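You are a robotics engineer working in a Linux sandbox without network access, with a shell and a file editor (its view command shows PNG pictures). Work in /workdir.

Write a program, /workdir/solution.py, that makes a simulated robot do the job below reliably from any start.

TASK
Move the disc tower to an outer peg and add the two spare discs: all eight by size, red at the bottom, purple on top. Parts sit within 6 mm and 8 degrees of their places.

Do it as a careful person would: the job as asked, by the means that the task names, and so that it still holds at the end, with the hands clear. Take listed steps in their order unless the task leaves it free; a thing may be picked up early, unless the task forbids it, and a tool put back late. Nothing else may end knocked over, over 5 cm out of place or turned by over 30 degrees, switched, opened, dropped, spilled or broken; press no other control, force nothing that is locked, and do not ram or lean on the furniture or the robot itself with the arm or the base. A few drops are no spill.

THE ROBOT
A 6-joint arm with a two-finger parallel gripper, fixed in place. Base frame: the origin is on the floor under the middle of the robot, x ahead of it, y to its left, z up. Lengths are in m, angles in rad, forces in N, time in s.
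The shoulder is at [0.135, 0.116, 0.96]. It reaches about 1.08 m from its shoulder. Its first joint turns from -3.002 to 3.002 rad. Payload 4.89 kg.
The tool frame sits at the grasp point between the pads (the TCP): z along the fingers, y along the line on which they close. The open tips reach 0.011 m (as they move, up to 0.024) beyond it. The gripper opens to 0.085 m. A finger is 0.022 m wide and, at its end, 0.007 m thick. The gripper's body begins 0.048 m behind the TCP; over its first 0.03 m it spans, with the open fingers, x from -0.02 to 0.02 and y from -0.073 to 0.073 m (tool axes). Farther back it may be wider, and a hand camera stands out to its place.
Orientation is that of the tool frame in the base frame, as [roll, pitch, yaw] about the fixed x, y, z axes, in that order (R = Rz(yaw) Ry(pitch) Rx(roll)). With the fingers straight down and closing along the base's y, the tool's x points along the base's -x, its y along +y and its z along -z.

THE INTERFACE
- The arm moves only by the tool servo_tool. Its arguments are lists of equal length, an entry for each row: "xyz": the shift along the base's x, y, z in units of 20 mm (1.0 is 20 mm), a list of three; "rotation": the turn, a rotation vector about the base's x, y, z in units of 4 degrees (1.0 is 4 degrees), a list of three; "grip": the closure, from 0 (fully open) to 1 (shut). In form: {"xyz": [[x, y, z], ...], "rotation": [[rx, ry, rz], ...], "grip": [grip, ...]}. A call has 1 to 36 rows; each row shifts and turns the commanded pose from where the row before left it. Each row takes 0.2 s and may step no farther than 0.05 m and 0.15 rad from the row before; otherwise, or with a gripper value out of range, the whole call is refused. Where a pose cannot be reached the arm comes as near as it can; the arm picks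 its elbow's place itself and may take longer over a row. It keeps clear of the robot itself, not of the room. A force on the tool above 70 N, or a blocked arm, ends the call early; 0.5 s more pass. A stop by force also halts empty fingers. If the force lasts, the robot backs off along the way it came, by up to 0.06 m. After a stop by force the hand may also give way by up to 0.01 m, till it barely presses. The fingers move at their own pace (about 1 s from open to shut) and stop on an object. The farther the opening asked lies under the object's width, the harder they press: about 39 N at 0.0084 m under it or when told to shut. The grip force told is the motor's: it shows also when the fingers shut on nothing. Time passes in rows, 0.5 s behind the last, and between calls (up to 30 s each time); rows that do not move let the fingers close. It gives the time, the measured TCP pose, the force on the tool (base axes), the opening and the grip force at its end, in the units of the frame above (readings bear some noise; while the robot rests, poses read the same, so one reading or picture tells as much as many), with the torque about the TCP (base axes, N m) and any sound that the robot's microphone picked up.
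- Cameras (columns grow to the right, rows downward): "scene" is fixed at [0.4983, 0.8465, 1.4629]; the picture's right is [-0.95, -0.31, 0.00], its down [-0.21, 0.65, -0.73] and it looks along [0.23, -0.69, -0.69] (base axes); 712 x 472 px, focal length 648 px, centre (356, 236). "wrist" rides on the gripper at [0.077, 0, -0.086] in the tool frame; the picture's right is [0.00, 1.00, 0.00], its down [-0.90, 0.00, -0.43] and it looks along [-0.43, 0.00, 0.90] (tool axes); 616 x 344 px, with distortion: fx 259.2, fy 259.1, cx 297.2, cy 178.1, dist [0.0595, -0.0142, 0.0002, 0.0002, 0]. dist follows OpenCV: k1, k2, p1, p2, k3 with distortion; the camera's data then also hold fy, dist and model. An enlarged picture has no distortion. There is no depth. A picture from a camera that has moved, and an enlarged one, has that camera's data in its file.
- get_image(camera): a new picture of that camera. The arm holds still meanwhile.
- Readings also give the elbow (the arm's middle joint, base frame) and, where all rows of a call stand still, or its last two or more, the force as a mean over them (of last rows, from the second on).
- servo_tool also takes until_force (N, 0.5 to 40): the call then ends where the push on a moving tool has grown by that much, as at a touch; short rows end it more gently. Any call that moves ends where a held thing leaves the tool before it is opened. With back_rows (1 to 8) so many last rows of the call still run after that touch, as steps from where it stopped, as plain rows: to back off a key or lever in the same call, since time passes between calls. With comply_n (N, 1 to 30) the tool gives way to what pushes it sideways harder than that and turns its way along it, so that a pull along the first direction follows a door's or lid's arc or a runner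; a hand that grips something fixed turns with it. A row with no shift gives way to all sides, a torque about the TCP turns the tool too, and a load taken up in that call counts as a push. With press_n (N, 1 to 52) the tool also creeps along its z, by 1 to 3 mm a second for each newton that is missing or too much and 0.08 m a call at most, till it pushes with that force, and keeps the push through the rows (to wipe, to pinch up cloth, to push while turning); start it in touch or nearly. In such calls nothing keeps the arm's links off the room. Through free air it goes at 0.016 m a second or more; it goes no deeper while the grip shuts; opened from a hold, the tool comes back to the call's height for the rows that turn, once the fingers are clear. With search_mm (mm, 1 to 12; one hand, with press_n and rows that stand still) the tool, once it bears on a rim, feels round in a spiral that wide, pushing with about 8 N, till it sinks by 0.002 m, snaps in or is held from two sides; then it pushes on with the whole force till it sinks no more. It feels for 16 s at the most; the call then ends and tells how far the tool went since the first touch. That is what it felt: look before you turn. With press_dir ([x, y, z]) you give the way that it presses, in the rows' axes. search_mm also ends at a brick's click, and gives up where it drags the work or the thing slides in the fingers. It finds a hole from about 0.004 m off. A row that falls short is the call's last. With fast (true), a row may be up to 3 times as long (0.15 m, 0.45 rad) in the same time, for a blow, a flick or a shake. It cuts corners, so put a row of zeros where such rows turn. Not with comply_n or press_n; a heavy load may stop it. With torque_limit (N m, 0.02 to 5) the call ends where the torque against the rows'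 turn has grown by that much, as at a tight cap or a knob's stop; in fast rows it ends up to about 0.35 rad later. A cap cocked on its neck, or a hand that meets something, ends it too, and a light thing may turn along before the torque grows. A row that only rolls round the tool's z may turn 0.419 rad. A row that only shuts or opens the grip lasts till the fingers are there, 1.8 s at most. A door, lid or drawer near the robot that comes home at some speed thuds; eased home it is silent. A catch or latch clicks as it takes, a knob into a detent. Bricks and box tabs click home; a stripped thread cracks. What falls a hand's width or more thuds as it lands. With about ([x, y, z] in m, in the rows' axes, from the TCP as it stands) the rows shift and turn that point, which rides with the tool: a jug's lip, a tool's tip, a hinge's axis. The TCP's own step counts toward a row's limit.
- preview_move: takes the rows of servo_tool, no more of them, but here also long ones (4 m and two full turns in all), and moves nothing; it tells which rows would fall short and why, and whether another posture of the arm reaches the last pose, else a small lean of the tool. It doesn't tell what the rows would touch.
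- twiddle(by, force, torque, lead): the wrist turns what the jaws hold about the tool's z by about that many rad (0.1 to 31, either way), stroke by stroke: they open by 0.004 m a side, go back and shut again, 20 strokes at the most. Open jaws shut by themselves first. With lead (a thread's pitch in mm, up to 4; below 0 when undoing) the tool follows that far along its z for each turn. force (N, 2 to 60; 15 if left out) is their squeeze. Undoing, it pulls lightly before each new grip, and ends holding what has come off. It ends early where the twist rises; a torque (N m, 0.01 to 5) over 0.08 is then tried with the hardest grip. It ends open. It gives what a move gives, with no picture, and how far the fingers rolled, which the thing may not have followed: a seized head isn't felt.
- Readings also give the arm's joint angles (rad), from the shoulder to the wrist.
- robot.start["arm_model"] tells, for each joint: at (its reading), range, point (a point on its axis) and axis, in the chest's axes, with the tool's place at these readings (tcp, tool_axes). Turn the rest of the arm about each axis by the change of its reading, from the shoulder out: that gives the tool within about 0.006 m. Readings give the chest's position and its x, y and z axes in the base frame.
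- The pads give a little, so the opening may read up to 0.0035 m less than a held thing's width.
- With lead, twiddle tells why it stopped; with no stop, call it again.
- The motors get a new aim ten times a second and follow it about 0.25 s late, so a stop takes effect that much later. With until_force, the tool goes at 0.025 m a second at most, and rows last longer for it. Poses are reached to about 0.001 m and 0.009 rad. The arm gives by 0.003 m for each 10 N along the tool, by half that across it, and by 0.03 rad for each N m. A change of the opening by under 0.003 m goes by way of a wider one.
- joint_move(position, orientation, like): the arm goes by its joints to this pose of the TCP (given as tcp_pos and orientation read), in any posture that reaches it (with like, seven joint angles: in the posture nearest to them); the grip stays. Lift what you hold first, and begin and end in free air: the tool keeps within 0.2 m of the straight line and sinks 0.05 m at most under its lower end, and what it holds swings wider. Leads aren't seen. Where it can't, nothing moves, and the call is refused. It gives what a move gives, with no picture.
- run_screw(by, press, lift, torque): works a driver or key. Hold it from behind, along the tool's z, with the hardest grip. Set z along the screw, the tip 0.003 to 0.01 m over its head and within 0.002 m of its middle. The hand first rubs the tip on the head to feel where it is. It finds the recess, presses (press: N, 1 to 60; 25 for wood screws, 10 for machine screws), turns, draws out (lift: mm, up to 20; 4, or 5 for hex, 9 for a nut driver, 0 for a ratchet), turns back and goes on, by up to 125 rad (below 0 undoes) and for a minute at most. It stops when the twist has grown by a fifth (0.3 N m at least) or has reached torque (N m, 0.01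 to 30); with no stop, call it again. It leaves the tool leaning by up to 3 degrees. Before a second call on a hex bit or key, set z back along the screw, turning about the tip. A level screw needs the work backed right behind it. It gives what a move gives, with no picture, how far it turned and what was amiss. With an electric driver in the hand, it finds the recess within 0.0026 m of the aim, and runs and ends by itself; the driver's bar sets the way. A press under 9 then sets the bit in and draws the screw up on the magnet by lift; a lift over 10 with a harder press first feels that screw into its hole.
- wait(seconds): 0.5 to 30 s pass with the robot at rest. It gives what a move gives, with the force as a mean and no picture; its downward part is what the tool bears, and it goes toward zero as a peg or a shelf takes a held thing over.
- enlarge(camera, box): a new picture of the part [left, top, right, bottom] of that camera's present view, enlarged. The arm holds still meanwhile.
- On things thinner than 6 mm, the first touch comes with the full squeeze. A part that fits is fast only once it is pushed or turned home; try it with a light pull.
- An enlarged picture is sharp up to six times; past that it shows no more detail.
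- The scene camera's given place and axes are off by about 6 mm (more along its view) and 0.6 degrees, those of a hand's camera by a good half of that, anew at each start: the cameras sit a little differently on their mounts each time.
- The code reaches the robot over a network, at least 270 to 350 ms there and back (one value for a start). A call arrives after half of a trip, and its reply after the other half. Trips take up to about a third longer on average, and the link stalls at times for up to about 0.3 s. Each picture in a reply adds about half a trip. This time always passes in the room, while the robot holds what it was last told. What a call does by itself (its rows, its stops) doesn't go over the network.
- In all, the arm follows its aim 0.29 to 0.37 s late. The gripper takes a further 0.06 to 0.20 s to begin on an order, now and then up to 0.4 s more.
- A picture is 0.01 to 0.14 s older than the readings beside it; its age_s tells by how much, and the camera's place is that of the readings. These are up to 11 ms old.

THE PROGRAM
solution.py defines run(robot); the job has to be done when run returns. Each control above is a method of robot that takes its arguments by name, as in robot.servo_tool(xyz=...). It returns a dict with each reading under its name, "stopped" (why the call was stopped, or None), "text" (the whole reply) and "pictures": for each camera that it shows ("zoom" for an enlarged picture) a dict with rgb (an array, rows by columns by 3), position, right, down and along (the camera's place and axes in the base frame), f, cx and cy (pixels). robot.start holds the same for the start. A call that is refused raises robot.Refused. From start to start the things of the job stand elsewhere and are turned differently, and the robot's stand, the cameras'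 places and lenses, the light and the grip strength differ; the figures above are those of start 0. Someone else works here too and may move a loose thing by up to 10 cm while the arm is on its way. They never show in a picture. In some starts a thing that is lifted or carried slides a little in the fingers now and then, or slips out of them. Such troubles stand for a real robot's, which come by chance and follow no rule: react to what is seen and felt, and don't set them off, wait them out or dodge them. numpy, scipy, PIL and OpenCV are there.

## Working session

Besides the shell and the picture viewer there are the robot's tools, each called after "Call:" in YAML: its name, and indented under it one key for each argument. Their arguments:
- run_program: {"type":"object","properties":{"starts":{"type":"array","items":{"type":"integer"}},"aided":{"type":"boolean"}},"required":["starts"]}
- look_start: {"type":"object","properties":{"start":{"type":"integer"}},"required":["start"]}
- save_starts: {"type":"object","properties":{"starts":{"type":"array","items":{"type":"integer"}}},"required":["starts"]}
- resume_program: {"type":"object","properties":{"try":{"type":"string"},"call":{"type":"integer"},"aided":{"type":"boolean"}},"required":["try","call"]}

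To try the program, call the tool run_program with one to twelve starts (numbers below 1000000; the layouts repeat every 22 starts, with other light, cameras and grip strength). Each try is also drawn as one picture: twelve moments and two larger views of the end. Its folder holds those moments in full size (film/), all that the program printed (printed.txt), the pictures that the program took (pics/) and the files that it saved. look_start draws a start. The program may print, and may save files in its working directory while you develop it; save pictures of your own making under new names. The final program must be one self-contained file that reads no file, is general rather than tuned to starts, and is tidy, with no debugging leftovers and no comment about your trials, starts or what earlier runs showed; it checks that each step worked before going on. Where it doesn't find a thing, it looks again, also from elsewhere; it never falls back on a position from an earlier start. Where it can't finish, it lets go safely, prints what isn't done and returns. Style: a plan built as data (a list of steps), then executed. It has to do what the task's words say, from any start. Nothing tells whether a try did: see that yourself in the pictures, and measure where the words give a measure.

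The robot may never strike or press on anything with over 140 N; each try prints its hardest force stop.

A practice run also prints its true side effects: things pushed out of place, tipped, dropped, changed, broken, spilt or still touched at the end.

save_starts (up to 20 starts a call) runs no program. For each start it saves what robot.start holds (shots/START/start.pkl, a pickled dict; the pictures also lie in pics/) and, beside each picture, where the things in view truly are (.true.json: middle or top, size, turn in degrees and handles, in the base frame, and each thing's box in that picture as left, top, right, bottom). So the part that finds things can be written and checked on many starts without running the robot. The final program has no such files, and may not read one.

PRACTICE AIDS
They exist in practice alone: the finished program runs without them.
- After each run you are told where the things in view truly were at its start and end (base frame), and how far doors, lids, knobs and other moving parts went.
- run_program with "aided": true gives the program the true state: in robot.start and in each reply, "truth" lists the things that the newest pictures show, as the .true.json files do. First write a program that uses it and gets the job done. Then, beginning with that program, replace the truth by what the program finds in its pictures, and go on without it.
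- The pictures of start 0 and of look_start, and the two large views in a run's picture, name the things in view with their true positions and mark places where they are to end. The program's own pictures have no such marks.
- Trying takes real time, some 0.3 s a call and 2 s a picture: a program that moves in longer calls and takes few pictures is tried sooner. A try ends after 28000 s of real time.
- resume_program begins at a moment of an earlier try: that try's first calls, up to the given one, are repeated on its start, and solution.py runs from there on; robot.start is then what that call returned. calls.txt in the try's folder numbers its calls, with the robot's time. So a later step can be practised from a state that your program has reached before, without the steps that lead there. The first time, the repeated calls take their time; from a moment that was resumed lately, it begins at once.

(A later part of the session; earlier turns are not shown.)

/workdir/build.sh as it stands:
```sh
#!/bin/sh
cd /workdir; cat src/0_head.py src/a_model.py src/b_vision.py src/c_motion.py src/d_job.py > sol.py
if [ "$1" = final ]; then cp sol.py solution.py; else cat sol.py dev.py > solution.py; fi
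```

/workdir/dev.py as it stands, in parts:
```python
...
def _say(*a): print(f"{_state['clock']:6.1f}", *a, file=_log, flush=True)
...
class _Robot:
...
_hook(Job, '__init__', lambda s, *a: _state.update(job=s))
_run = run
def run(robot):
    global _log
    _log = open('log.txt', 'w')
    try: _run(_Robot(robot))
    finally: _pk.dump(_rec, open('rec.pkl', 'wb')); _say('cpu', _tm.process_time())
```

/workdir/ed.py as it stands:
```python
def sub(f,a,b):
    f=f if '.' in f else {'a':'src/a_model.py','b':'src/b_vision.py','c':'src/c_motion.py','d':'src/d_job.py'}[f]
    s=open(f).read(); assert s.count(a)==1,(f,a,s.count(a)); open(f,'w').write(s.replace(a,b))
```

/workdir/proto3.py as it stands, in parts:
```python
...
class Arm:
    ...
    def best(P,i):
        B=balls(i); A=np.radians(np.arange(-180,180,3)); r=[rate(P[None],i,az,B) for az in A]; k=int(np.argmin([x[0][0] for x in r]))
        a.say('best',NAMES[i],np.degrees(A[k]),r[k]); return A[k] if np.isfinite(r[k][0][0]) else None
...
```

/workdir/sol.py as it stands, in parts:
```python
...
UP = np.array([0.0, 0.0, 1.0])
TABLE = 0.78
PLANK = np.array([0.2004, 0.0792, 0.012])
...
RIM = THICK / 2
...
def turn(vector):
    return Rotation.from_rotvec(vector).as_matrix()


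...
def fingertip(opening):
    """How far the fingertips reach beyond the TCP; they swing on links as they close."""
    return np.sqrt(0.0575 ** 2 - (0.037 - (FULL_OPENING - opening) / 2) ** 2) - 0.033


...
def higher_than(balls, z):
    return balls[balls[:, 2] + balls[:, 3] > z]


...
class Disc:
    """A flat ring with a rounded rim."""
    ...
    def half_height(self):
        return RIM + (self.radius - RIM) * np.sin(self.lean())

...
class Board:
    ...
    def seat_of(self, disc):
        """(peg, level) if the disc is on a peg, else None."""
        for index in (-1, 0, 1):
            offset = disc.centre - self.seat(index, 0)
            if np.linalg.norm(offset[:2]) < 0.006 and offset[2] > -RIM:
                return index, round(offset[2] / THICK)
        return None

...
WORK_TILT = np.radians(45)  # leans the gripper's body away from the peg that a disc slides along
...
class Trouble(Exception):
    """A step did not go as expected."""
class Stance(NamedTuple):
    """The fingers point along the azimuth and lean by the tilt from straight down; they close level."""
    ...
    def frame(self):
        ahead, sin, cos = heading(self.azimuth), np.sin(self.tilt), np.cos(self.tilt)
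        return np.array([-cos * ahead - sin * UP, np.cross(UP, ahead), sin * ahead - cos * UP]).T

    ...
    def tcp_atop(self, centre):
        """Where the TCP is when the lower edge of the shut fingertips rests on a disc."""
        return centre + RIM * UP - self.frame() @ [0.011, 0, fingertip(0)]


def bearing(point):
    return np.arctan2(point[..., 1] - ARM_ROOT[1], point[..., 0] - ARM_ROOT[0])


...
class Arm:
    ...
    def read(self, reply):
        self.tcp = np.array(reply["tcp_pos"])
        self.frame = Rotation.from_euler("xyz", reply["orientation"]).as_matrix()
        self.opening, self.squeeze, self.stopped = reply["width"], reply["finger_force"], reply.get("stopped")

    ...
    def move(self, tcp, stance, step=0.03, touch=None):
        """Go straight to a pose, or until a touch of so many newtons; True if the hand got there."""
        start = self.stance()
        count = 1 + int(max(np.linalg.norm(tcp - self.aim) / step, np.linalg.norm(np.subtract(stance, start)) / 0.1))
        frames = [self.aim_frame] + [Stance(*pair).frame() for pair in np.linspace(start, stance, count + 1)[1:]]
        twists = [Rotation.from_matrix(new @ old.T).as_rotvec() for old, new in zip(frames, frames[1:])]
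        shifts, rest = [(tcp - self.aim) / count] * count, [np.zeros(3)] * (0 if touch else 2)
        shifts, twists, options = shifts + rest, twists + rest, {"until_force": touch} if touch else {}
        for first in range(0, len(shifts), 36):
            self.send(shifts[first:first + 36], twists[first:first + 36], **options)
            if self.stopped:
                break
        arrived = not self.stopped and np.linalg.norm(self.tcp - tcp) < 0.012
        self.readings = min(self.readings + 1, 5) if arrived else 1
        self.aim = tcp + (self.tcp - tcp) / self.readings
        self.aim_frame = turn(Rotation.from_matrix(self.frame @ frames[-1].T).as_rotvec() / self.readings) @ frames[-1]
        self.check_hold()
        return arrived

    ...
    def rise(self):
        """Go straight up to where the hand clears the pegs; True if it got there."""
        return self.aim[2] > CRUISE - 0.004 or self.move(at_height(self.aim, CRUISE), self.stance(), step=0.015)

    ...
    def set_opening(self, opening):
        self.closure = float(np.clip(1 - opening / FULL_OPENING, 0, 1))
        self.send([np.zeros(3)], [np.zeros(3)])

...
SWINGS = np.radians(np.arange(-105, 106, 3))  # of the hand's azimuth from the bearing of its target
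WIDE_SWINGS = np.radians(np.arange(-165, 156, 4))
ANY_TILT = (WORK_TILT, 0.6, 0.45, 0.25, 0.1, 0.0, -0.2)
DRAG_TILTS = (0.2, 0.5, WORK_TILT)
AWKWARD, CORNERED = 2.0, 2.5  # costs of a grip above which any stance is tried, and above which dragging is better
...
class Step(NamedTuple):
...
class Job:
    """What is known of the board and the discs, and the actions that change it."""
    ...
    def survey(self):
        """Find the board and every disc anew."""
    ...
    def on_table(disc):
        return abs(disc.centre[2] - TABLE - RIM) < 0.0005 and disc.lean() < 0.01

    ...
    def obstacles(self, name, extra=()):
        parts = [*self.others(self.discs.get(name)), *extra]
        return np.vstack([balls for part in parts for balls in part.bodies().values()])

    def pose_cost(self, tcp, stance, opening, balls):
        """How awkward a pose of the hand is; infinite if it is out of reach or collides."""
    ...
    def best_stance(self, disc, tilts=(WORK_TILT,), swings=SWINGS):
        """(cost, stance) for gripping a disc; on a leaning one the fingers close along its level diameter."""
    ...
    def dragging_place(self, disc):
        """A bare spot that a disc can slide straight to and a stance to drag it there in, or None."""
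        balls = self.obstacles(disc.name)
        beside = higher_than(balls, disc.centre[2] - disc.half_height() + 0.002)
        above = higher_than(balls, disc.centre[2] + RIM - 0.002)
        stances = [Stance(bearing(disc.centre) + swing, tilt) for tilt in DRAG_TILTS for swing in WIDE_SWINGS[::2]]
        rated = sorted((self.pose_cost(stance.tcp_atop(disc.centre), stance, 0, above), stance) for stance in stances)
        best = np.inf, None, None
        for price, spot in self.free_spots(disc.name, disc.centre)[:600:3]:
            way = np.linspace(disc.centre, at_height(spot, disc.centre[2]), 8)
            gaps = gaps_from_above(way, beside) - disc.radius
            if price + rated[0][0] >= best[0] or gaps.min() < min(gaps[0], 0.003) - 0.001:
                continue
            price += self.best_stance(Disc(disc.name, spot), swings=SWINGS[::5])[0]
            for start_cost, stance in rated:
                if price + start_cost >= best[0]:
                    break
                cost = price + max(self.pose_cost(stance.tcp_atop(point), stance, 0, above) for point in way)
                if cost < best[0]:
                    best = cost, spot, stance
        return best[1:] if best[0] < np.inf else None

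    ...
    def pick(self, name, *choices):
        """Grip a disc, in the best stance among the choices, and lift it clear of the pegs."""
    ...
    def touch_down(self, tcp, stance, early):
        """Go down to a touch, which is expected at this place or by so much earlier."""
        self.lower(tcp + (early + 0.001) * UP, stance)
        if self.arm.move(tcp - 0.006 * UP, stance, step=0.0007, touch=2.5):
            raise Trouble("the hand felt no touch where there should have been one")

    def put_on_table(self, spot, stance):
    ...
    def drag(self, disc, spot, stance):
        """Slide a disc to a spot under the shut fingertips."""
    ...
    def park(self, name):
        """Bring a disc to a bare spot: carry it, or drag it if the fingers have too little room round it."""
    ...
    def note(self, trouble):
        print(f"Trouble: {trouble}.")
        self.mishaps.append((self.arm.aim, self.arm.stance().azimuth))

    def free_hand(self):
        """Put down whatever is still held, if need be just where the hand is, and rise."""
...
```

View /workdir/runs/019_start106/film.png

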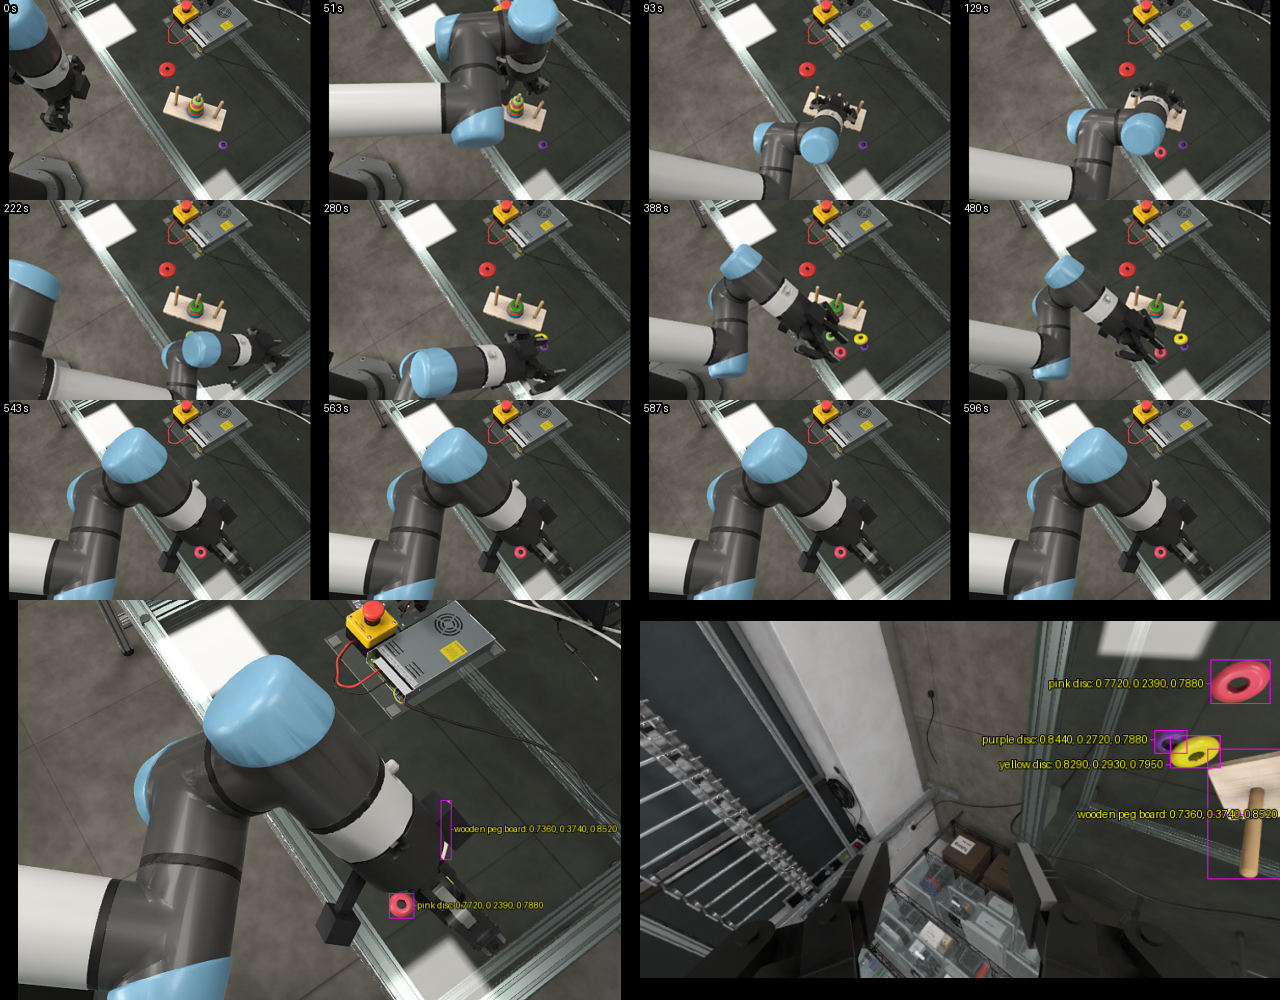

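```bash
cd /workdir && python - <<'E'
from ed import sub
sub('c','''        count = 1 + int(max(np.linalg.norm(tcp - self.aim) / step, np.linalg.norm(np.subtract(stance, start)) / 0.1))
        frames = [self.aim_frame] + [Stance(*pair).frame() for pair in np.linspace(start, stance, count + 1)[1:]]
''','''        askew = Rotation.from_matrix(self.aim_frame @ start.frame().T).as_rotvec()
        angle = np.linalg.norm(np.subtract(stance, start)) + np.linalg.norm(askew)
        count = 1 + int(max(np.linalg.norm(tcp - self.aim) / step, angle / 0.1))
        frames = [turn(left * askew) @ Stance(*pair).frame()
                  for left, pair in zip(np.linspace(1, 0, count + 1), np.linspace(start, stance, count + 1))]
''')
sub('dev.py','''    try: _run(_Robot(robot))''','''    try:
        robot = _Robot(robot)
        if _SCENARIO: _scenario(robot)
        _run(robot)''')
sub('dev.py','''_run = run
''','''_run = run
_SCENARIO = 1
def _scenario(robot):
    """set up cornered discs for recovery tests"""
    j = Job(robot); j.survey(); arm = j.arm
    T = {t['name']: t for t in robot.get_image(camera='scene')['truth']}
    corner = np.r_[np.array(T['terminal cover']['centre'][:2]) + [.056, -.069], TABLE + RIM]
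    try:
        j.pick('small green'); st = Stance(bearing(corner) - .3, WORK_TILT)
        j.put_on_table(corner + [.05, -.06, 0], st)
        j.drag(j.discs['small green'], corner + [-.002, .003, 0], Stance(-.1, .2))
    except Trouble as t: j.note(t); j.free_hand()
    try:
        j.park('pink'); j.pick('purple')
        c, st, p = min((*j.best_stance(Disc('purple', p := j.board.centre + j.board.axes @ [x, y, PLANK[2] + RIM]), (WORK_TILT,), WIDE_SWINGS), tuple(p)) for x in (-.048, .048) for y in (-.031, .031))
        p = np.array(p); _say('SCENARIO', c, st, p); j.put_on_table(p, st)
        l = (p - j.board.centre) @ j.board.axes; q = j.board.centre + j.board.axes @ [np.sign(l[0]) * .045, np.sign(l[1]) * .008, l[2]]
        arm.rise(); d = j.discs['purple']; ab = higher_than(j.obstacles('purple'), p[2] + RIM - .002)
        c, st = min((max(j.pose_cost(s.tcp_atop(x), s, 0, ab) for x in (p, q)), s) for s in (Stance(bearing(p) + w, WORK_TILT) for w in WIDE_SWINGS))
        _say('SCENARIO', c, st, q)
        if c < np.inf: j.drag(d, q, st)
    except Trouble as t: j.note(t); j.free_hand()
    arm.rise(); arm.set_opening(.085)
    robot.start = dict(robot.wait(seconds=.5)); robot.start['pictures'] = {c: robot.get_image(camera=c)['pictures'][c] for c in ('scene', 'wrist')}
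    _say('SCENARIO DONE')
''')
E
./build.sh; python -c "import solution"
```

```text
(no output)
```

Call:
run_program:
  starts: [106]
  aided: true

```text
start 106: the program ran to its end; ended at 940 s after 278 calls; force stops 0; side effects: none; picture: runs/020_start106/film.png
truly, at the start (base frame, m): wooden peg board middle [0.734, 0.374, 0.852], turned -9.0 degrees; red disc middle [0.615, 0.514, 0.788], turned 43.0 degrees; blue disc middle [0.734, 0.374, 0.8], turned -7.0 degrees; orange disc middle [0.733, 0.375, 0.815], turned 10.0 degrees; large green disc middle [0.734, 0.374, 0.831], turned 27.0 degrees; yellow disc middle [0.734, 0.374, 0.846], turned 44.0 degrees; pink disc middle [0.733, 0.374, 0.861], turned 61.0 degrees; small green disc middle [0.734, 0.374, 0.876], turned 78.0 degrees; purple disc middle [0.84, 0.276, 0.788], turned 155.0 degrees
truly, at the end (base frame, m): wooden peg board middle [0.734, 0.374, 0.852], turned -9.0 degrees; red disc middle [0.615, 0.514, 0.788], turned 43.0 degrees; blue disc middle [0.734, 0.374, 0.8], turned -7.0 degrees; orange disc middle [0.894, 0.456, 0.788], turned 1.0 degrees; large green disc middle [0.894, 0.286, 0.788], turned -34.0 degrees; yellow disc middle [0.824, 0.27, 0.788], turned -17.0 degrees; pink disc middle [0.741, 0.286, 0.788], turned 20.0 degrees; small green disc middle [0.759, 0.579, 0.788], turned 23.0 degrees; purple disc middle [0.686, 0.37, 0.8], turned -161.0 degrees; terminal cover middle [0.696, 0.651, 0.816], turned to -0.0 degrees (shut 0.0, open 85.0); mains cord middle [1.019, 0.498, 0.783]; red stop button middle [0.641, 0.746, 0.869], slid to 0.0 (shut 0.0, open 0.004)
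truly, parts that move: terminal cover turns from 0 (shut) to 85 (open) degrees: -0 at the start, -0 to -0 on the way, -0 at the end; red stop button slides from 0 (shut) to 4 (open) mm: 0 at the start, 0 to 0 on the way, 0 at the end
Trouble: the hand can't get at the blue disc.
Trouble: the hand can't get at the blue disc.
Trouble: the hand can't get at the blue disc.
Trouble: the hand can't get at the blue disc.
Trouble: the hand can't get at the blue disc.
Trouble: the hand can't get at the blue disc.
Trouble: the hand can't get at the blue disc.
Trouble: the hand can't get at the blue disc.
Trouble: the hand can't get at the blue disc.
Trouble: the hand can't get at the blue disc.
Trouble: the hand can't get at the blue disc.
Trouble: the hand can't get at the blue disc.
Trouble: the hand can't get at the blue disc.
Trouble: the hand can't get at the blue disc.
Not done. Not stacked: red, blue, orange, large green, yellow, pink, small green, purple. Not found: none.
```

```bash
cd /workdir && grep -v "find\|move True" runs/020_start106/log.txt | cut -c1-140 | awk '$1+0<420' | grep -v "share\|settle\|board [0-9]"
```

```text
  21.3 SURVEY # 11 bmark [0.83, 0.81, 0.77, 0.8, 0.84] board [733.7, 373.8] 170.8  err [-0.3, -0.2] truetilt 0 mount [76.5, -0.0, -84.2] spo
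  21.3       purple [839.3, 275.0, 787.7] 0.0 None  err [-0.7, -1.0, -0.3] truetilt 0
  21.3       small green [734.2, 374.3, 876.4] 0.0 (0, 5)  err [0.2, 0.3, 0.4] truetilt 0
  21.3       pink [733.3, 373.5, 861.1] 0.0 (0, 4)  err [0.3, -0.5, 0.1] truetilt 0
  21.3       yellow [734.2, 374.3, 845.7] 0.0 (0, 3)  err [0.2, 0.3, -0.3] truetilt 0
  21.3       large green [734.1, 373.5, 830.4] 0.0 (0, 2)  err [0.1, -0.5, -0.6] truetilt 0
  21.3       orange [733.4, 374.4, 815.0] 0.0 (0, 1)  err [0.4, -0.6, 0.0] truetilt 0
  21.3       blue [734.2, 373.5, 799.7] 0.0 (0, 0)  err [0.2, -0.5, -0.3] truetilt 0
  21.3       red [614.8, 514.3, 787.7] 0.0 None  err [-0.2, 0.3, -0.3] truetilt 0
  61.3 PICKED small green tilt 45 swing 51 w -0.1 cost 0.2
  75.2    move False [0.1, -0.4, 6.1] F [0.4, -0.9, 0.3] w 0.0343 22.9 stopped in row 13: the force on the tool changed by as much as was as
  75.2 SET [0.1, -0.4, 0.1]
  78.5 disc small green 0.5 sup 1.0  err [-1.0, -0.5, -0.3] truetilt 0 # 26
  91.9 disc small green 0.6 sup 1.0  err [-0.7, -0.1, -0.3] truetilt 0 # 31
  98.7    move False [0.2, -0.5, 4.1] F [-0.2, 1.2, -0.2] w 0.0 18.0 stopped in row 14: the force on the tool changed by as much as was aske
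  98.7 SET [0.2, -0.5, -1.9]
 105.7 WIPED [761.2, 580.1, 818.7] [6.9, -6.7, 2.5] None 
 107.9 disc small green 8.5 sup 0.82  err [-0.8, 0.5, -0.3] truetilt 0 # 36
 128.0 PICKED pink tilt 45 swing 51 w -0.2 cost 0.2
 128.0 spot pink [741.7, 285.8] swing 15
 141.3    move False [-0.4, 0.3, 6.5] F [-0.3, -0.7, 0.8] w 0.0388 23.0 stopped in row 9: the force on the tool changed by as much as was as
 141.3 SET [-0.4, 0.3, 0.5]
 144.6 disc pink 1.6 sup 1.0  err [-0.7, -0.9, -0.3] truetilt 0 # 50
 157.5 disc purple 0.8 sup 1.0  err [-1.1, -0.3, -0.3] truetilt 0 # 55
 160.8 disc purple 0.2 sup 0.95  err [-1.3, -0.4, -0.3] truetilt 0 # 57
 167.8 PICKED purple tilt 45 swing 0 w -1.0 cost 0.0
 167.8 SCENARIO 1.279109881545417 Stance(azimuth=np.float64(1.124518174631842), tilt=np.float64(0.7853981633974483)) [0.68121764 0.3504689  
 181.0    move False [-0.3, 0.2, 6.6] F [-0.9, 0.1, 0.9] w 0.0288 23.2 stopped in row 13: the force on the tool changed by as much as was as
 181.0 SET [-0.3, 0.2, 0.6]
 184.6 disc purple 0.4 sup 0.98  err [-0.0, -0.3, -0.3] truetilt 0 # 66
 187.9 SCENARIO 1.0968395981728627 Stance(azimuth=np.float64(0.9848918344722958), tilt=np.float64(0.7853981633974483)) [0.68784251 0.3726975
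 195.9 disc purple 0.1 sup 1.0  err [-0.1, -0.2, -0.3] truetilt 0 # 71
 203.4    move False [-0.4, -0.1, 0.8] F [-0.6, 0.1, 0.9] w 0.0003 13.5 stopped in row 16: the force on the tool changed by as much as was a
 203.4 SET [-0.4, -0.1, -5.2]
 210.4 WIPED [681.5, 363.2, 827.2] [-0.2, -0.7, 4.2] None 
 212.6 disc purple 3.1 sup 1.0  err [-0.1, 0.2, -0.3] truetilt 0 # 76
 219.3 SCENARIO DONE
 243.0 SURVEY # 92 bmark [0.85, 0.85, 0.79, 0.85, 0.86] board [733.8, 374.0] 170.9  err [-0.2, 0.0] truetilt 0 mount [76.8, -0.4, -84.0] spo
 243.0       purple [686.0, 370.3, 799.7] 0.0 None  err [-0.0, 0.3, -0.3] truetilt 0
 243.0       small green [758.3, 579.8, 787.7] 0.0 None  err [-0.7, 0.8, -0.3] truetilt 0
 243.0       pink [741.2, 285.5, 787.7] 0.0 None  err [0.2, -0.5, -0.3] truetilt 0
 243.0       yellow [734.2, 374.4, 845.7] 0.0 (0, 3)  err [0.2, -0.6, -0.3] truetilt 0
 243.0       large green [734.0, 373.7, 830.4] 0.0 (0, 2)  err [0.0, -0.3, -0.6] truetilt 0
 243.0       orange [733.4, 374.6, 815.0] 0.0 (0, 1)  err [-0.6, -0.4, 0.0] truetilt 0
 243.0       blue [734.1, 373.6, 799.7] 0.0 (0, 0)  err [0.1, -0.4, -0.3] truetilt 0
 243.0       red [614.6, 514.2, 787.7] 0.0 None  err [-0.4, 0.2, -0.3] truetilt 0
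 279.7 PICKED yellow tilt 45 swing 51 w 0.0 cost 0.32
 279.7 spot yellow [821.8, 270.0] swing 0
 295.5    move False [0.2, -0.4, 6.2] F [0.6, -0.2, 1.0] w 0.0436 22.5 stopped in row 12: the force on the tool changed by as much as was as
 295.5 SET [0.2, -0.4, 0.2]
 299.1 disc yellow 0.7 sup 1.0  err [-1.5, -0.1, -0.3] truetilt 0 # 105
 319.0 PICKED large green tilt 45 swing 51 w 0.6 cost 0.39
 319.0 spot large green [893.8, 286.0] swing 0
 336.9    move False [-0.1, 0.5, 6.5] F [-0.2, 0.8, 0.4] w 0.0488 23.0 stopped in row 13: the force on the tool changed by as much as was as
 336.9 SET [-0.1, 0.5, 0.5]
 340.3 disc large green 1.1 sup 1.0  err [-1.3, -0.2, -0.3] truetilt 0 # 119
 361.3 PICKED orange tilt 45 swing 51 w -0.4 cost 0.63
 361.3 spot orange [893.8, 454.0] swing 45
 378.9    move False [-0.4, 0.4, 6.8] F [0.3, -0.8, 0.4] w 0.0524 23.1 stopped in row 12: the force on the tool changed by as much as was as
 378.9 SET [-0.4, 0.4, 0.8]
 382.3 disc orange 0.5 sup 1.0  err [-0.5, -1.6, -0.3] truetilt 0 # 133
 384.2 TROUBLE pick the hand can't get at the blue disc # 134 sup 1.0
 405.9 SURVEY # 145 bmark [0.94, 0.94, 0.85, 0.91, 0.96] board [733.6, 374.1] 170.8  err [-0.4, 0.1] truetilt 0 mount [76.2, -0.1, -84.3] sp
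 405.9       purple [685.7, 370.5, 799.7] 0.0 None  err [-0.3, 0.5, -0.3] truetilt 0
 405.9       small green [758.5, 579.4, 787.7] 0.0 None  err [-0.5, 0.4, -0.3] truetilt 0
 405.9       pink [740.9, 285.5, 787.7] 0.0 None  err [-0.1, -0.5, -0.3] truetilt 0
 405.9       yellow [823.3, 269.5, 787.7] 0.0 None  err [-0.7, -0.5, -0.3] truetilt 0
 405.9       large green [893.6, 285.6, 787.7] 0.0 None  err [-0.4, -0.4, -0.3] truetilt 0
 405.9       orange [893.8, 455.3, 787.7] 0.0 None  err [-0.2, -0.7, -0.3] truetilt 0
 405.9       blue [734.2, 373.7, 799.7] 0.0 (0, 0)  err [0.2, -0.3, -0.3] truetilt 0
 405.9       red [614.7, 514.3, 787.7] 0.0 None  err [-0.3, 0.3, -0.3] truetilt 0
```

```bash
cd /workdir && python - <<'E'
from ed import sub
sub('c','''        """Where the TCP is when the lower edge of the shut fingertips rests on a disc."""
        return centre + RIM * UP - self.frame()''','''        """Where the TCP is when the lower edge of the shut fingertips rests in the mouth of a disc's hole."""
        return centre + (RIM - 0.003) * UP - self.frame()''')
sub('c','press_n=force, press_dir=[0, 0, -1])','press_n=force, press_dir=[0, 0, -1], until_force=8)')
sub('d','early=disc.half_height() - RIM + 0.004)','early=disc.half_height() - RIM + 0.006)')
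sub('d','''        astray = [self.discs[name] for name in remaining if name in self.discs and not self.on_table(self.discs[name])]
        return ([Step("park", disc.name) for disc in sorted(astray, key=lambda disc: -disc.centre[2])]
''','''        astray = [self.discs[name] for name in remaining if name in self.discs and not self.on_table(self.discs[name])]
        # A loose disc goes before those on pegs that it may keep the fingers from.
        astray.sort(key=lambda disc: -disc.centre[2] - (0 if self.board.seat_of(disc) else disc.half_height() + 0.004))
        return ([Step("park", disc.name) for disc in astray]
''')
E
./build.sh; awk 'length>120{print FILENAME": "FNR}' sol.py
```

```text
(no output)
```

Call:
run_program:
  starts: [106,107]
  aided: true

```text
start 106: the program ran to its end; ended at 1250 s after 442 calls; force stops 0; side effects: none; picture: runs/021_start106/film.png
truly, at the start (base frame, m): wooden peg board middle [0.734, 0.374, 0.852], turned -9.0 degrees; red disc middle [0.615, 0.514, 0.788], turned 43.0 degrees; blue disc middle [0.734, 0.374, 0.8], turned -7.0 degrees; orange disc middle [0.733, 0.375, 0.815], turned 10.0 degrees; large green disc middle [0.734, 0.374, 0.831], turned 27.0 degrees; yellow disc middle [0.734, 0.374, 0.846], turned 44.0 degrees; pink disc middle [0.733, 0.374, 0.861], turned 61.0 degrees; small green disc middle [0.734, 0.374, 0.876], turned 78.0 degrees; purple disc middle [0.84, 0.276, 0.788], turned 155.0 degrees
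truly, at the end (base frame, m): wooden peg board middle [0.734, 0.374, 0.852], turned -9.0 degrees; red disc middle [0.667, 0.385, 0.8], turned 0.0 degrees; blue disc middle [0.666, 0.384, 0.815], turned -57.0 degrees; orange disc middle [0.667, 0.385, 0.831], turned -43.0 degrees; large green disc middle [0.666, 0.385, 0.846], turned -35.0 degrees; yellow disc middle [0.666, 0.385, 0.861], turned -7.0 degrees; pink disc middle [0.666, 0.385, 0.876], turned 14.0 degrees; small green disc middle [0.666, 0.385, 0.892], turned 28.0 degrees; purple disc middle [0.666, 0.384, 0.907], turned 140.0 degrees; mains cord middle [1.021, 0.497, 0.783]; red stop button middle [0.641, 0.745, 0.869], slid to 0.0 (shut 0.0, open 0.004)
truly, parts that move: terminal cover turns from 0 (shut) to 85 (open) degrees: -0 at the start, -0 to -0 on the way, -0 at the end; red stop button slides from 0 (shut) to 4 (open) mm: 0 at the start, 0 to 0 on the way, 0 at the end
Trouble: the purple disc is not where it was expected.
Trouble: the small green disc is not where it was expected.
Trouble: the small green disc is not where it was expected.
Trouble: the small green disc is not where it was expected.
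Trouble: the way down was not free (stopped in row 5: the force on the tool changed by as much as was asked; the commanded pose now lies on the row's line, as far along as the tool got).
Trouble: the way down was not free (stopped in row 4: the force on the tool changed by as much as was asked; the commanded pose now lies on the row's line, as far along as the tool got).
Done: all eight discs are on an outer peg, by size.

start 107: the program ran to its end; ended at 846 s after 339 calls; force stops 0; side effects: none; picture: runs/021_start107/film.png
truly, at the start (base frame, m): wooden peg board middle [0.709, 0.568, 0.852], turned -68.0 degrees; red disc middle [0.583, 0.47, 0.788], turned -50.0 degrees; blue disc middle [0.709, 0.568, 0.8], turned -65.0 degrees; orange disc middle [0.709, 0.569, 0.815], turned -48.0 degrees; large green disc middle [0.709, 0.568, 0.831], turned -31.0 degrees; yellow disc middle [0.71, 0.568, 0.846], turned -14.0 degrees; pink disc middle [0.709, 0.569, 0.861], turned 3.0 degrees; small green disc middle [0.71, 0.568, 0.876], turned 20.0 degrees; purple disc middle [0.795, 0.419, 0.788], turned 1.0 degrees
truly, at the end (base frame, m): wooden peg board middle [0.71, 0.57, 0.852], turned -67.0 degrees; red disc middle [0.736, 0.508, 0.8], turned -52.0 degrees; blue disc middle [0.735, 0.508, 0.815], turned -51.0 degrees; orange disc middle [0.735, 0.506, 0.831], turned -41.0 degrees; large green disc middle [0.734, 0.507, 0.846], turned -19.0 degrees; yellow disc middle [0.736, 0.506, 0.861], turned -42.0 degrees; pink disc middle [0.736, 0.506, 0.876], turned 18.0 degrees; small green disc middle [0.736, 0.507, 0.892], turned 56.0 degrees; purple disc middle [0.735, 0.506, 0.907], turned 17.0 degrees; terminal cover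 middle [0.626, 0.792, 0.816], turned to -0.0 degrees (shut 0.0, open 85.0); mains cord middle [0.951, 0.638, 0.783]; red stop button middle [0.571, 0.887, 0.869], slid to 0.0 (shut 0.0, open 0.004); power unit middle [0.642, 0.874, 0.818], turned -45.0 degrees
truly, parts that move: terminal cover turns from 0 (shut) to 85 (open) degrees: -0 at the start, -0 to -0 on the way, -0 at the end; red stop button slides from 0 (shut) to 4 (open) mm: 0 at the start, 0 to 0 on the way, 0 at the end
Trouble: the way down was not free (stopped in row 9: the force on the tool changed by as much as was asked; the commanded pose now lies on the row's line, as far along as the tool got).
Trouble: the purple disc is not where it was expected.
Done: all eight discs are on an outer peg, by size.
```

```bash
cd /workdir && for r in 106 107; do echo == $r; grep -v "find\|move True" runs/021_start$r/log.txt | grep -A4 -B1 "DRAG\|TROUBLE\|WIPED\|SCENARIO DONE" | grep -v "share\|settle\|board [0-9]\|^--\|^.\{6\}       [yblor]\|       pink\|SURVEY" | cut -c1-130; done
```

```text
== 106
  99.9 SET [0.3, 0.5, 1.0]
 106.9 WIPED [762.5, 577.2, 818.7] [0.2, -4.8, 1.6] stopped in row 30: the force on the tool changed by as much as was asked; the 
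 109.1 disc small green 10.9 sup 0.73  err [-0.4, 0.4, -0.3] truetilt 0 # 36
 207.6 SET [-0.1, 0.4, -2.1]
 214.6 WIPED [682.3, 365.3, 827.2] [0.1, -1.1, 2.8] None 
 216.8 disc purple 1.3 sup 1.0  err [-0.7, -0.3, -0.3] truetilt 0 # 77
 223.7 SCENARIO DONE
 245.9       purple [687.6, 371.9, 799.7] 0.0 None  err [-0.4, -0.1, -0.3] truetilt 0
 245.9       small green [759.4, 577.7, 787.7] 0.0 None  err [-0.6, 0.7, -0.3] truetilt 0
 382.5 disc orange 2.0 sup 1.0  err [-0.8, -0.9, -0.3] truetilt 0 # 134
 382.5 DRAG purple [687.6, 371.9, 799.7] ([669.9, 310.0], [27.0, 45.0])
 397.1 disc purple 0.8 sup 1.0  err [0.3, 0.1, -0.3] truetilt 0 # 139
 404.3    move False [0.2, 0.0, 3.5] F [-0.1, -0.1, 0.2] w 0.0 12.7 stopped in row 17: the force on the tool changed by as much as
 404.3 SET [0.2, 0.0, -2.5]
 411.3 WIPED [665.0, 301.1, 814.6] [0.0, -0.4, -0.3] None 
 413.5 TROUBLE track_disc the purple disc is not where it was expected # 144 sup 0.07
 434.6       purple [676.4, 333.0, 792.7] 47.3 None  err [-0.6, 0.0, -0.3] truetilt 48
 434.6       small green [759.8, 577.5, 787.7] 0.0 None  err [-0.2, 0.5, -0.3] truetilt 0
 786.9 DRAG small green [759.8, 577.5, 787.7] ([821.8, 502.2], [-29.0, 11.0])
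 803.1 disc small green 0.3 sup 0.86  err [-0.5, 0.6, -0.3] truetilt 0 # 298
 808.8    move False [0.4, -0.4, 13.7] F [1.3, -0.1, 4.2] w 0.0 17.4 stopped in row 9: the force on the tool changed by as much as
 808.8 SET [0.4, -0.4, 7.7]
 815.8 WIPED [828.3, 503.0, 805.7] [-0.4, 0.7, 2.5] None 
 818.0 TROUBLE track_disc the small green disc is not where it was expected # 303 sup 0.0
 840.0       purple [844.7, 198.9, 787.7] 0.0 None  err [-0.3, -1.1, -0.3] truetilt 0
 840.0       small green [760.0, 577.6, 787.7] 0.0 None  err [-0.0, 0.6, -0.3] truetilt 0
 840.0 DRAG small green [760.0, 577.6, 787.7] ([789.8, 470.2], [-37.0, 11.0])
 875.9 disc small green 0.5 sup 0.8  err [-0.3, 0.1, -0.3] truetilt 0 # 318
 881.7    move False [1.7, 0.0, 12.7] F [1.7, -0.3, 2.6] w 0.0 17.5 stopped in row 9: the force on the tool changed by as much as 
 881.7 SET [1.7, 0.0, 6.7]
 887.4 WIPED [788.8, 496.0, 805.6] [-0.9, 0.2, 1.0] stopped in row 25: the force on the tool changed by as much as was asked; the 
 889.5 TROUBLE track_disc the small green disc is not where it was expected # 323 sup 0.0
 911.3       purple [844.8, 198.9, 787.7] 0.0 None  err [-0.2, -1.1, -0.3] truetilt 0
 911.3       small green [759.6, 577.4, 787.7] 0.0 None  err [-0.4, 0.4, -0.3] truetilt 0
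 911.3 DRAG small green [759.6, 577.4, 787.7] ([853.6, 478.3], [-21.0, 11.0])
 949.7 disc small green 0.4 sup 1.0  err [-0.3, 0.1, -0.3] truetilt 0 # 338
 955.3    move False [0.5, -0.1, 15.0] F [1.1, -0.4, 3.0] w 0.0 17.2 stopped in row 8: the force on the tool changed by as much as
 955.3 SET [0.5, -0.1, 9.0]
 961.5 WIPED [841.8, 496.5, 805.7] [0.5, -1.1, 1.0] stopped in row 27: the force on the tool changed by as much as was asked; the 
 963.6 TROUBLE track_disc the small green disc is not where it was expected # 343 sup 0.0
 985.4       purple [844.8, 199.3, 787.7] 0.0 None  err [-0.2, -0.7, -0.3] truetilt 0
 985.4       small green [760.4, 578.1, 787.7] 0.0 None  err [0.4, 1.1, -0.3] truetilt 0
1019.5    move False [-1.1, 0.6, 11.9] F [0.5, 0.0, 2.3] w 0.0462 0.1 stopped in row 5: the force on the tool changed by as much a
1019.5 TROUBLE lower the way down was not free (stopped in row 5: the force on the tool changed by as much as was asked; the comma
1041.8       purple [845.3, 199.2, 787.7] 0.0 None  err [0.3, -0.8, -0.3] truetilt 0
1041.8       small green [755.9, 575.2, 787.7] 0.0 None  err [-0.1, 0.2, -0.3] truetilt 0
1041.8 DRAG small green [755.9, 575.2, 787.7] ([638.0, 510.3], [3.0, 11.0])
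1078.6 disc small green 1.3 sup 1.0  err [-0.1, -1.0, -0.3] truetilt 0 # 374
1081.9    move False [-0.0, 0.1, 5.2] F [0.1, -0.3, 2.1] w 0.0 18.4 stopped in row 4: the force on the tool changed by as much as 
1081.9 TROUBLE lower the way down was not free (stopped in row 4: the force on the tool changed by as much as was asked; the comma
1103.6       purple [845.0, 199.2, 787.7] 0.0 None  err [0.0, -0.8, -0.3] truetilt 0
1103.6       small green [756.0, 575.5, 787.7] 0.0 None  err [0.0, 0.5, -0.3] truetilt 0
1103.6 DRAG small green [756.0, 575.5, 787.7] ([758.0, 502.5], [-37.0, 11.0])
1138.2 disc small green 1.0 sup 0.94  err [0.0, -0.5, -0.3] truetilt 0 # 390
1144.6    move False [-0.5, 0.4, 7.3] F [0.0, -2.0, 1.1] w 0.0 19.2 stopped in row 12: the force on the tool changed by as much as
1144.6 SET [-0.5, 0.4, 1.3]
1151.5 WIPED [765.2, 503.8, 820.1] [0.2, 1.5, 2.4] None 
1153.7 disc small green 2.5 sup 1.0  err [-0.3, -0.1, -0.3] truetilt 0 # 395
1167.4 disc small green 0.3 sup 1.0  err [-0.5, -0.2, -0.3] truetilt 0 # 400
1170.9 disc small green 1.7 sup 0.98  err [1.1, 0.1, -0.3] truetilt 0 # 402
== 107
  69.1    move False [0.3, 0.9, 82.5] F [0.2, -0.2, -0.2] w 0.0346 37.5 stopped in row 9: the force on the tool changed by as much
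  69.1 TROUBLE lower the way down was not free (stopped in row 9: the force on the tool changed by as much as was asked; the comma
  69.1 spot small green [629.1, 544.5] swing 0
  85.0    move False [-0.1, -0.1, 6.3] F [0.6, 1.1, 0.6] w 0.0346 37.0 stopped in row 13: the force on the tool changed by as much
  85.0 SET [-0.1, -0.1, 0.3]
  88.4 disc small green 1.0 sup 1.0  err [-0.8, -0.1, -0.3] truetilt 0 # 28
 181.6 SET [-0.4, 0.6, -2.2]
 188.6 WIPED [711.9, 518.4, 827.0] [-1.8, -0.4, 2.9] None 
 190.8 disc purple 1.6 sup 0.9  err [-0.3, -0.0, -0.3] truetilt 0 # 67
 197.7 SCENARIO DONE
 220.5       purple [717.3, 524.7, 799.7] 0.0 None  err [-0.7, -0.3, -0.3] truetilt 0
 220.5       small green [628.3, 544.0, 787.7] 0.0 None  err [-0.7, 0.0, -0.3] truetilt 0
 354.7 disc orange 1.4 sup 1.0  err [-0.1, 0.5, -0.3] truetilt 0 # 125
 354.7 DRAG purple [717.3, 524.7, 799.7] ([661.0, 496.6], [3.0, 45.0])
 368.4 disc purple 1.1 sup 0.97  err [0.3, 0.1, -0.3] truetilt 0 # 130
 375.7    move False [-0.5, 0.2, 3.7] F [0.6, 0.0, 0.6] w 0.0 27.6 stopped in row 17: the force on the tool changed by as much as 
 375.7 SET [-0.5, 0.2, -2.3]
 382.7 WIPED [653.9, 491.7, 814.1] [0.0, -0.4, 0.8] None 
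 384.9 TROUBLE track_disc the purple disc is not where it was expected # 135 sup 0.1
 405.8       purple [680.5, 507.1, 792.6] 47.5 None  err [0.5, 0.1, -0.4] truetilt 46
 405.8       small green [628.6, 543.8, 787.7] 0.0 None  err [-0.4, -0.2, -0.3] truetilt 0
```

```bash
cd /workdir && python - <<'E'
from ed import sub
sub('c','''        """Where the TCP is when the lower edge of the shut fingertips rests in the mouth of a disc's hole."""
        return centre + (RIM - 0.003) * UP - self.frame() @ [0.011, 0, fingertip(0)]''','''        """Where the TCP is when the shut fingertips rest on a disc; leaning, their edge sinks into its hole."""
        tip = [0.011 * np.sign(self.tilt), 0, fingertip(0)]
        return centre + (RIM - 0.006 * np.sin(self.tilt)) * UP - self.frame() @ tip''')
sub('d','DRAG_TILTS = (0.2, 0.5, WORK_TILT)','DRAG_TILTS = (0.0, 0.5, WORK_TILT)')
sub('d','''        self.touch_down(stance.tcp_atop(disc.centre), stance, early=disc.half_height() - RIM + 0.006)
''','''        atop, early = stance.tcp_atop(disc.centre), disc.half_height() - RIM + 0.004
        self.touch_down(atop, stance, early)
        if arm.tcp[2] > atop[2] + early:
            raise Trouble(f"something lies over the {disc.name} disc")
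''')
sub('d','''            price += self.best_stance(Disc(disc.name, spot), swings=SWINGS[::5])[0]
            for start_cost, stance in rated:
                if price + start_cost >= best[0]:
                    break
                cost = price + max(self.pose_cost(stance.tcp_atop(point), stance, 0, above) for point in way)
                if cost < best[0]:
''','''            price += self.best_stance(Disc(disc.name, spot), swings=SWINGS[::5])[0]
            for start_cost, stance in rated:
                if price + start_cost >= best[0]:
                    break
                if (cost := price + max(drag_cost(point, stance) for point in way)) < best[0]:
''')
sub('d','''        stances = [Stance(bearing(disc.centre) + swing, tilt) for tilt in DRAG_TILTS for swing in WIDE_SWINGS[::2]]
        rated = sorted((self.pose_cost(stance.tcp_atop(disc.centre), stance, 0, above), stance) for stance in stances)
''','''
        def drag_cost(centre, stance):
            return self.pose_cost(stance.tcp_atop(centre), stance, 0, above) + stance.tilt

        stances = [Stance(bearing(disc.centre) + swing, tilt) for tilt in DRAG_TILTS for swing in WIDE_SWINGS[::2]]
        rated = sorted((drag_cost(disc.centre, stance), stance) for stance in stances)
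''')
s=open('dev.py').read()
a=s.index("    try:\n        j.pick('small green')"); b=s.index("    arm.rise(); arm.set_opening(.085)")
s=s[:a]+'''    try:
        j.park('small green'); j.park('pink'); j.pick('yellow'); p = corner + [.035, -.06, 0]
        j.put_on_table(p, j.best_stance(Disc('yellow', p))[1])
        j.drag(j.discs['yellow'], corner + [-.002, .001, 0], Stance(-.1, 0.))
    except Trouble as t: j.note(t); j.free_hand()
    try:
        j.pick('red'); p = corner + [-.045, -.085, 0] if _rng.random() < 2 else 0
        j.put_on_table(p, j.best_stance(Disc('red', p), (WORK_TILT,), WIDE_SWINGS)[1])
        j.drag(j.discs['red'], corner + [-.062, -.03, 0], Stance(.3, 0.))
    except Trouble as t: j.note(t); j.free_hand()
'''+s[b:]
open('dev.py','w').write(s)
E
./build.sh; awk 'length>120{print FILENAME": "FNR}' sol.py; python -c "import solution"
```

```text
(no output)
```

Call:
run_program:
  starts: [106,105]
  aided: true

```text
start 106: the program ran to its end; ended at 1005 s after 370 calls; force stops 0; side effects: none; picture: runs/022_start106/film.png
truly, at the start (base frame, m): wooden peg board middle [0.734, 0.374, 0.852], turned -9.0 degrees; red disc middle [0.615, 0.514, 0.788], turned 43.0 degrees; blue disc middle [0.734, 0.374, 0.8], turned -7.0 degrees; orange disc middle [0.733, 0.375, 0.815], turned 10.0 degrees; large green disc middle [0.734, 0.374, 0.831], turned 27.0 degrees; yellow disc middle [0.734, 0.374, 0.846], turned 44.0 degrees; pink disc middle [0.733, 0.374, 0.861], turned 61.0 degrees; small green disc middle [0.734, 0.374, 0.876], turned 78.0 degrees; purple disc middle [0.84, 0.276, 0.788], turned 155.0 degrees
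truly, at the end (base frame, m): wooden peg board middle [0.734, 0.374, 0.852], turned -9.0 degrees; red disc middle [0.666, 0.385, 0.8], turned 0.0 degrees; blue disc middle [0.666, 0.384, 0.815], turned -57.0 degrees; orange disc middle [0.666, 0.386, 0.831], turned -40.0 degrees; large green disc middle [0.667, 0.384, 0.846], turned -20.0 degrees; yellow disc middle [0.667, 0.385, 0.861], turned 49.0 degrees; pink disc middle [0.667, 0.385, 0.876], turned 16.0 degrees; small green disc middle [0.666, 0.384, 0.892], turned 31.0 degrees; purple disc middle [0.665, 0.386, 0.907], turned 168.0 degrees; mains cord middle [1.021, 0.497, 0.783]; red stop button middle [0.641, 0.745, 0.869], slid to 0.0 (shut 0.0, open 0.004)
truly, parts that move: terminal cover turns from 0 (shut) to 85 (open) degrees: -0 at the start, -0 to -0 on the way, -0 at the end; red stop button slides from 0 (shut) to 4 (open) mm: 0 at the start, 0 to 0 on the way, 0 at the end
Trouble: the hand did not get to its place (out of reach).
Trouble: the way down was not free (stopped in row 4: the force on the tool changed by as much as was asked; the commanded pose now lies on the row's line, as far along as the tool got).
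Trouble: the way down was not free (stopped in row 5: the force on the tool changed by as much as was asked; the commanded pose now lies on the row's line, as far along as the tool got).
Trouble: the yellow disc is not where it was expected.
Trouble: the yellow disc is not where it was expected.
Done: all eight discs are on an outer peg, by size.

start 105: the program ran to its end; ended at 824 s after 322 calls; force stops 0; side effects: none; picture: runs/022_start105/film.png
truly, at the start (base frame, m): wooden peg board middle [0.769, 0.423, 0.852], turned 129.0 degrees; red disc middle [0.617, 0.519, 0.788], turned -46.0 degrees; blue disc middle [0.769, 0.424, 0.8], turned 131.0 degrees; orange disc middle [0.769, 0.422, 0.815], turned 148.0 degrees; large green disc middle [0.77, 0.424, 0.831], turned 165.0 degrees; yellow disc middle [0.769, 0.423, 0.846], turned -178.0 degrees; pink disc middle [0.77, 0.423, 0.861], turned -161.0 degrees; small green disc middle [0.769, 0.423, 0.876], turned -144.0 degrees; purple disc middle [0.887, 0.337, 0.788], turned 24.0 degrees
truly, at the end (base frame, m): wooden peg board middle [0.77, 0.423, 0.852], turned 129.0 degrees; red disc middle [0.728, 0.476, 0.8], turned -66.0 degrees; blue disc middle [0.727, 0.475, 0.815], turned 101.0 degrees; orange disc middle [0.727, 0.476, 0.831], turned 116.0 degrees; large green disc middle [0.727, 0.476, 0.846], turned 123.0 degrees; yellow disc middle [0.726, 0.476, 0.861], turned 60.0 degrees; pink disc middle [0.727, 0.477, 0.876], turned 147.0 degrees; small green disc middle [0.725, 0.476, 0.892], turned 161.0 degrees; purple disc middle [0.726, 0.475, 0.907], turned 5.0 degrees; terminal cover middle [0.732, 0.686, 0.816], turned to -0.0 degrees (shut 0.0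, open 85.0); mains cord middle [1.057, 0.532, 0.783]; red stop button middle [0.677, 0.781, 0.869], slid to 0.0 (shut 0.0, open 0.004); power unit middle [0.749, 0.768, 0.818], turned -45.0 degrees
truly, parts that move: terminal cover turns from 0 (shut) to 85 (open) degrees: -0 at the start, -0 to -0 on the way, -0 at the end; red stop button slides from 0 (shut) to 4 (open) mm: 0 at the start, 0 to 0 on the way, 0 at the end
Trouble: the yellow disc is not where it was expected.
Trouble: the hand did not get to its place (out of reach).
Trouble: the hand did not get to its place (out of reach).
Trouble: the hand did not get to its place (out of reach).
Trouble: the red disc is not in its place between the fingers.
Done: all eight discs are on an outer peg, by size.
```

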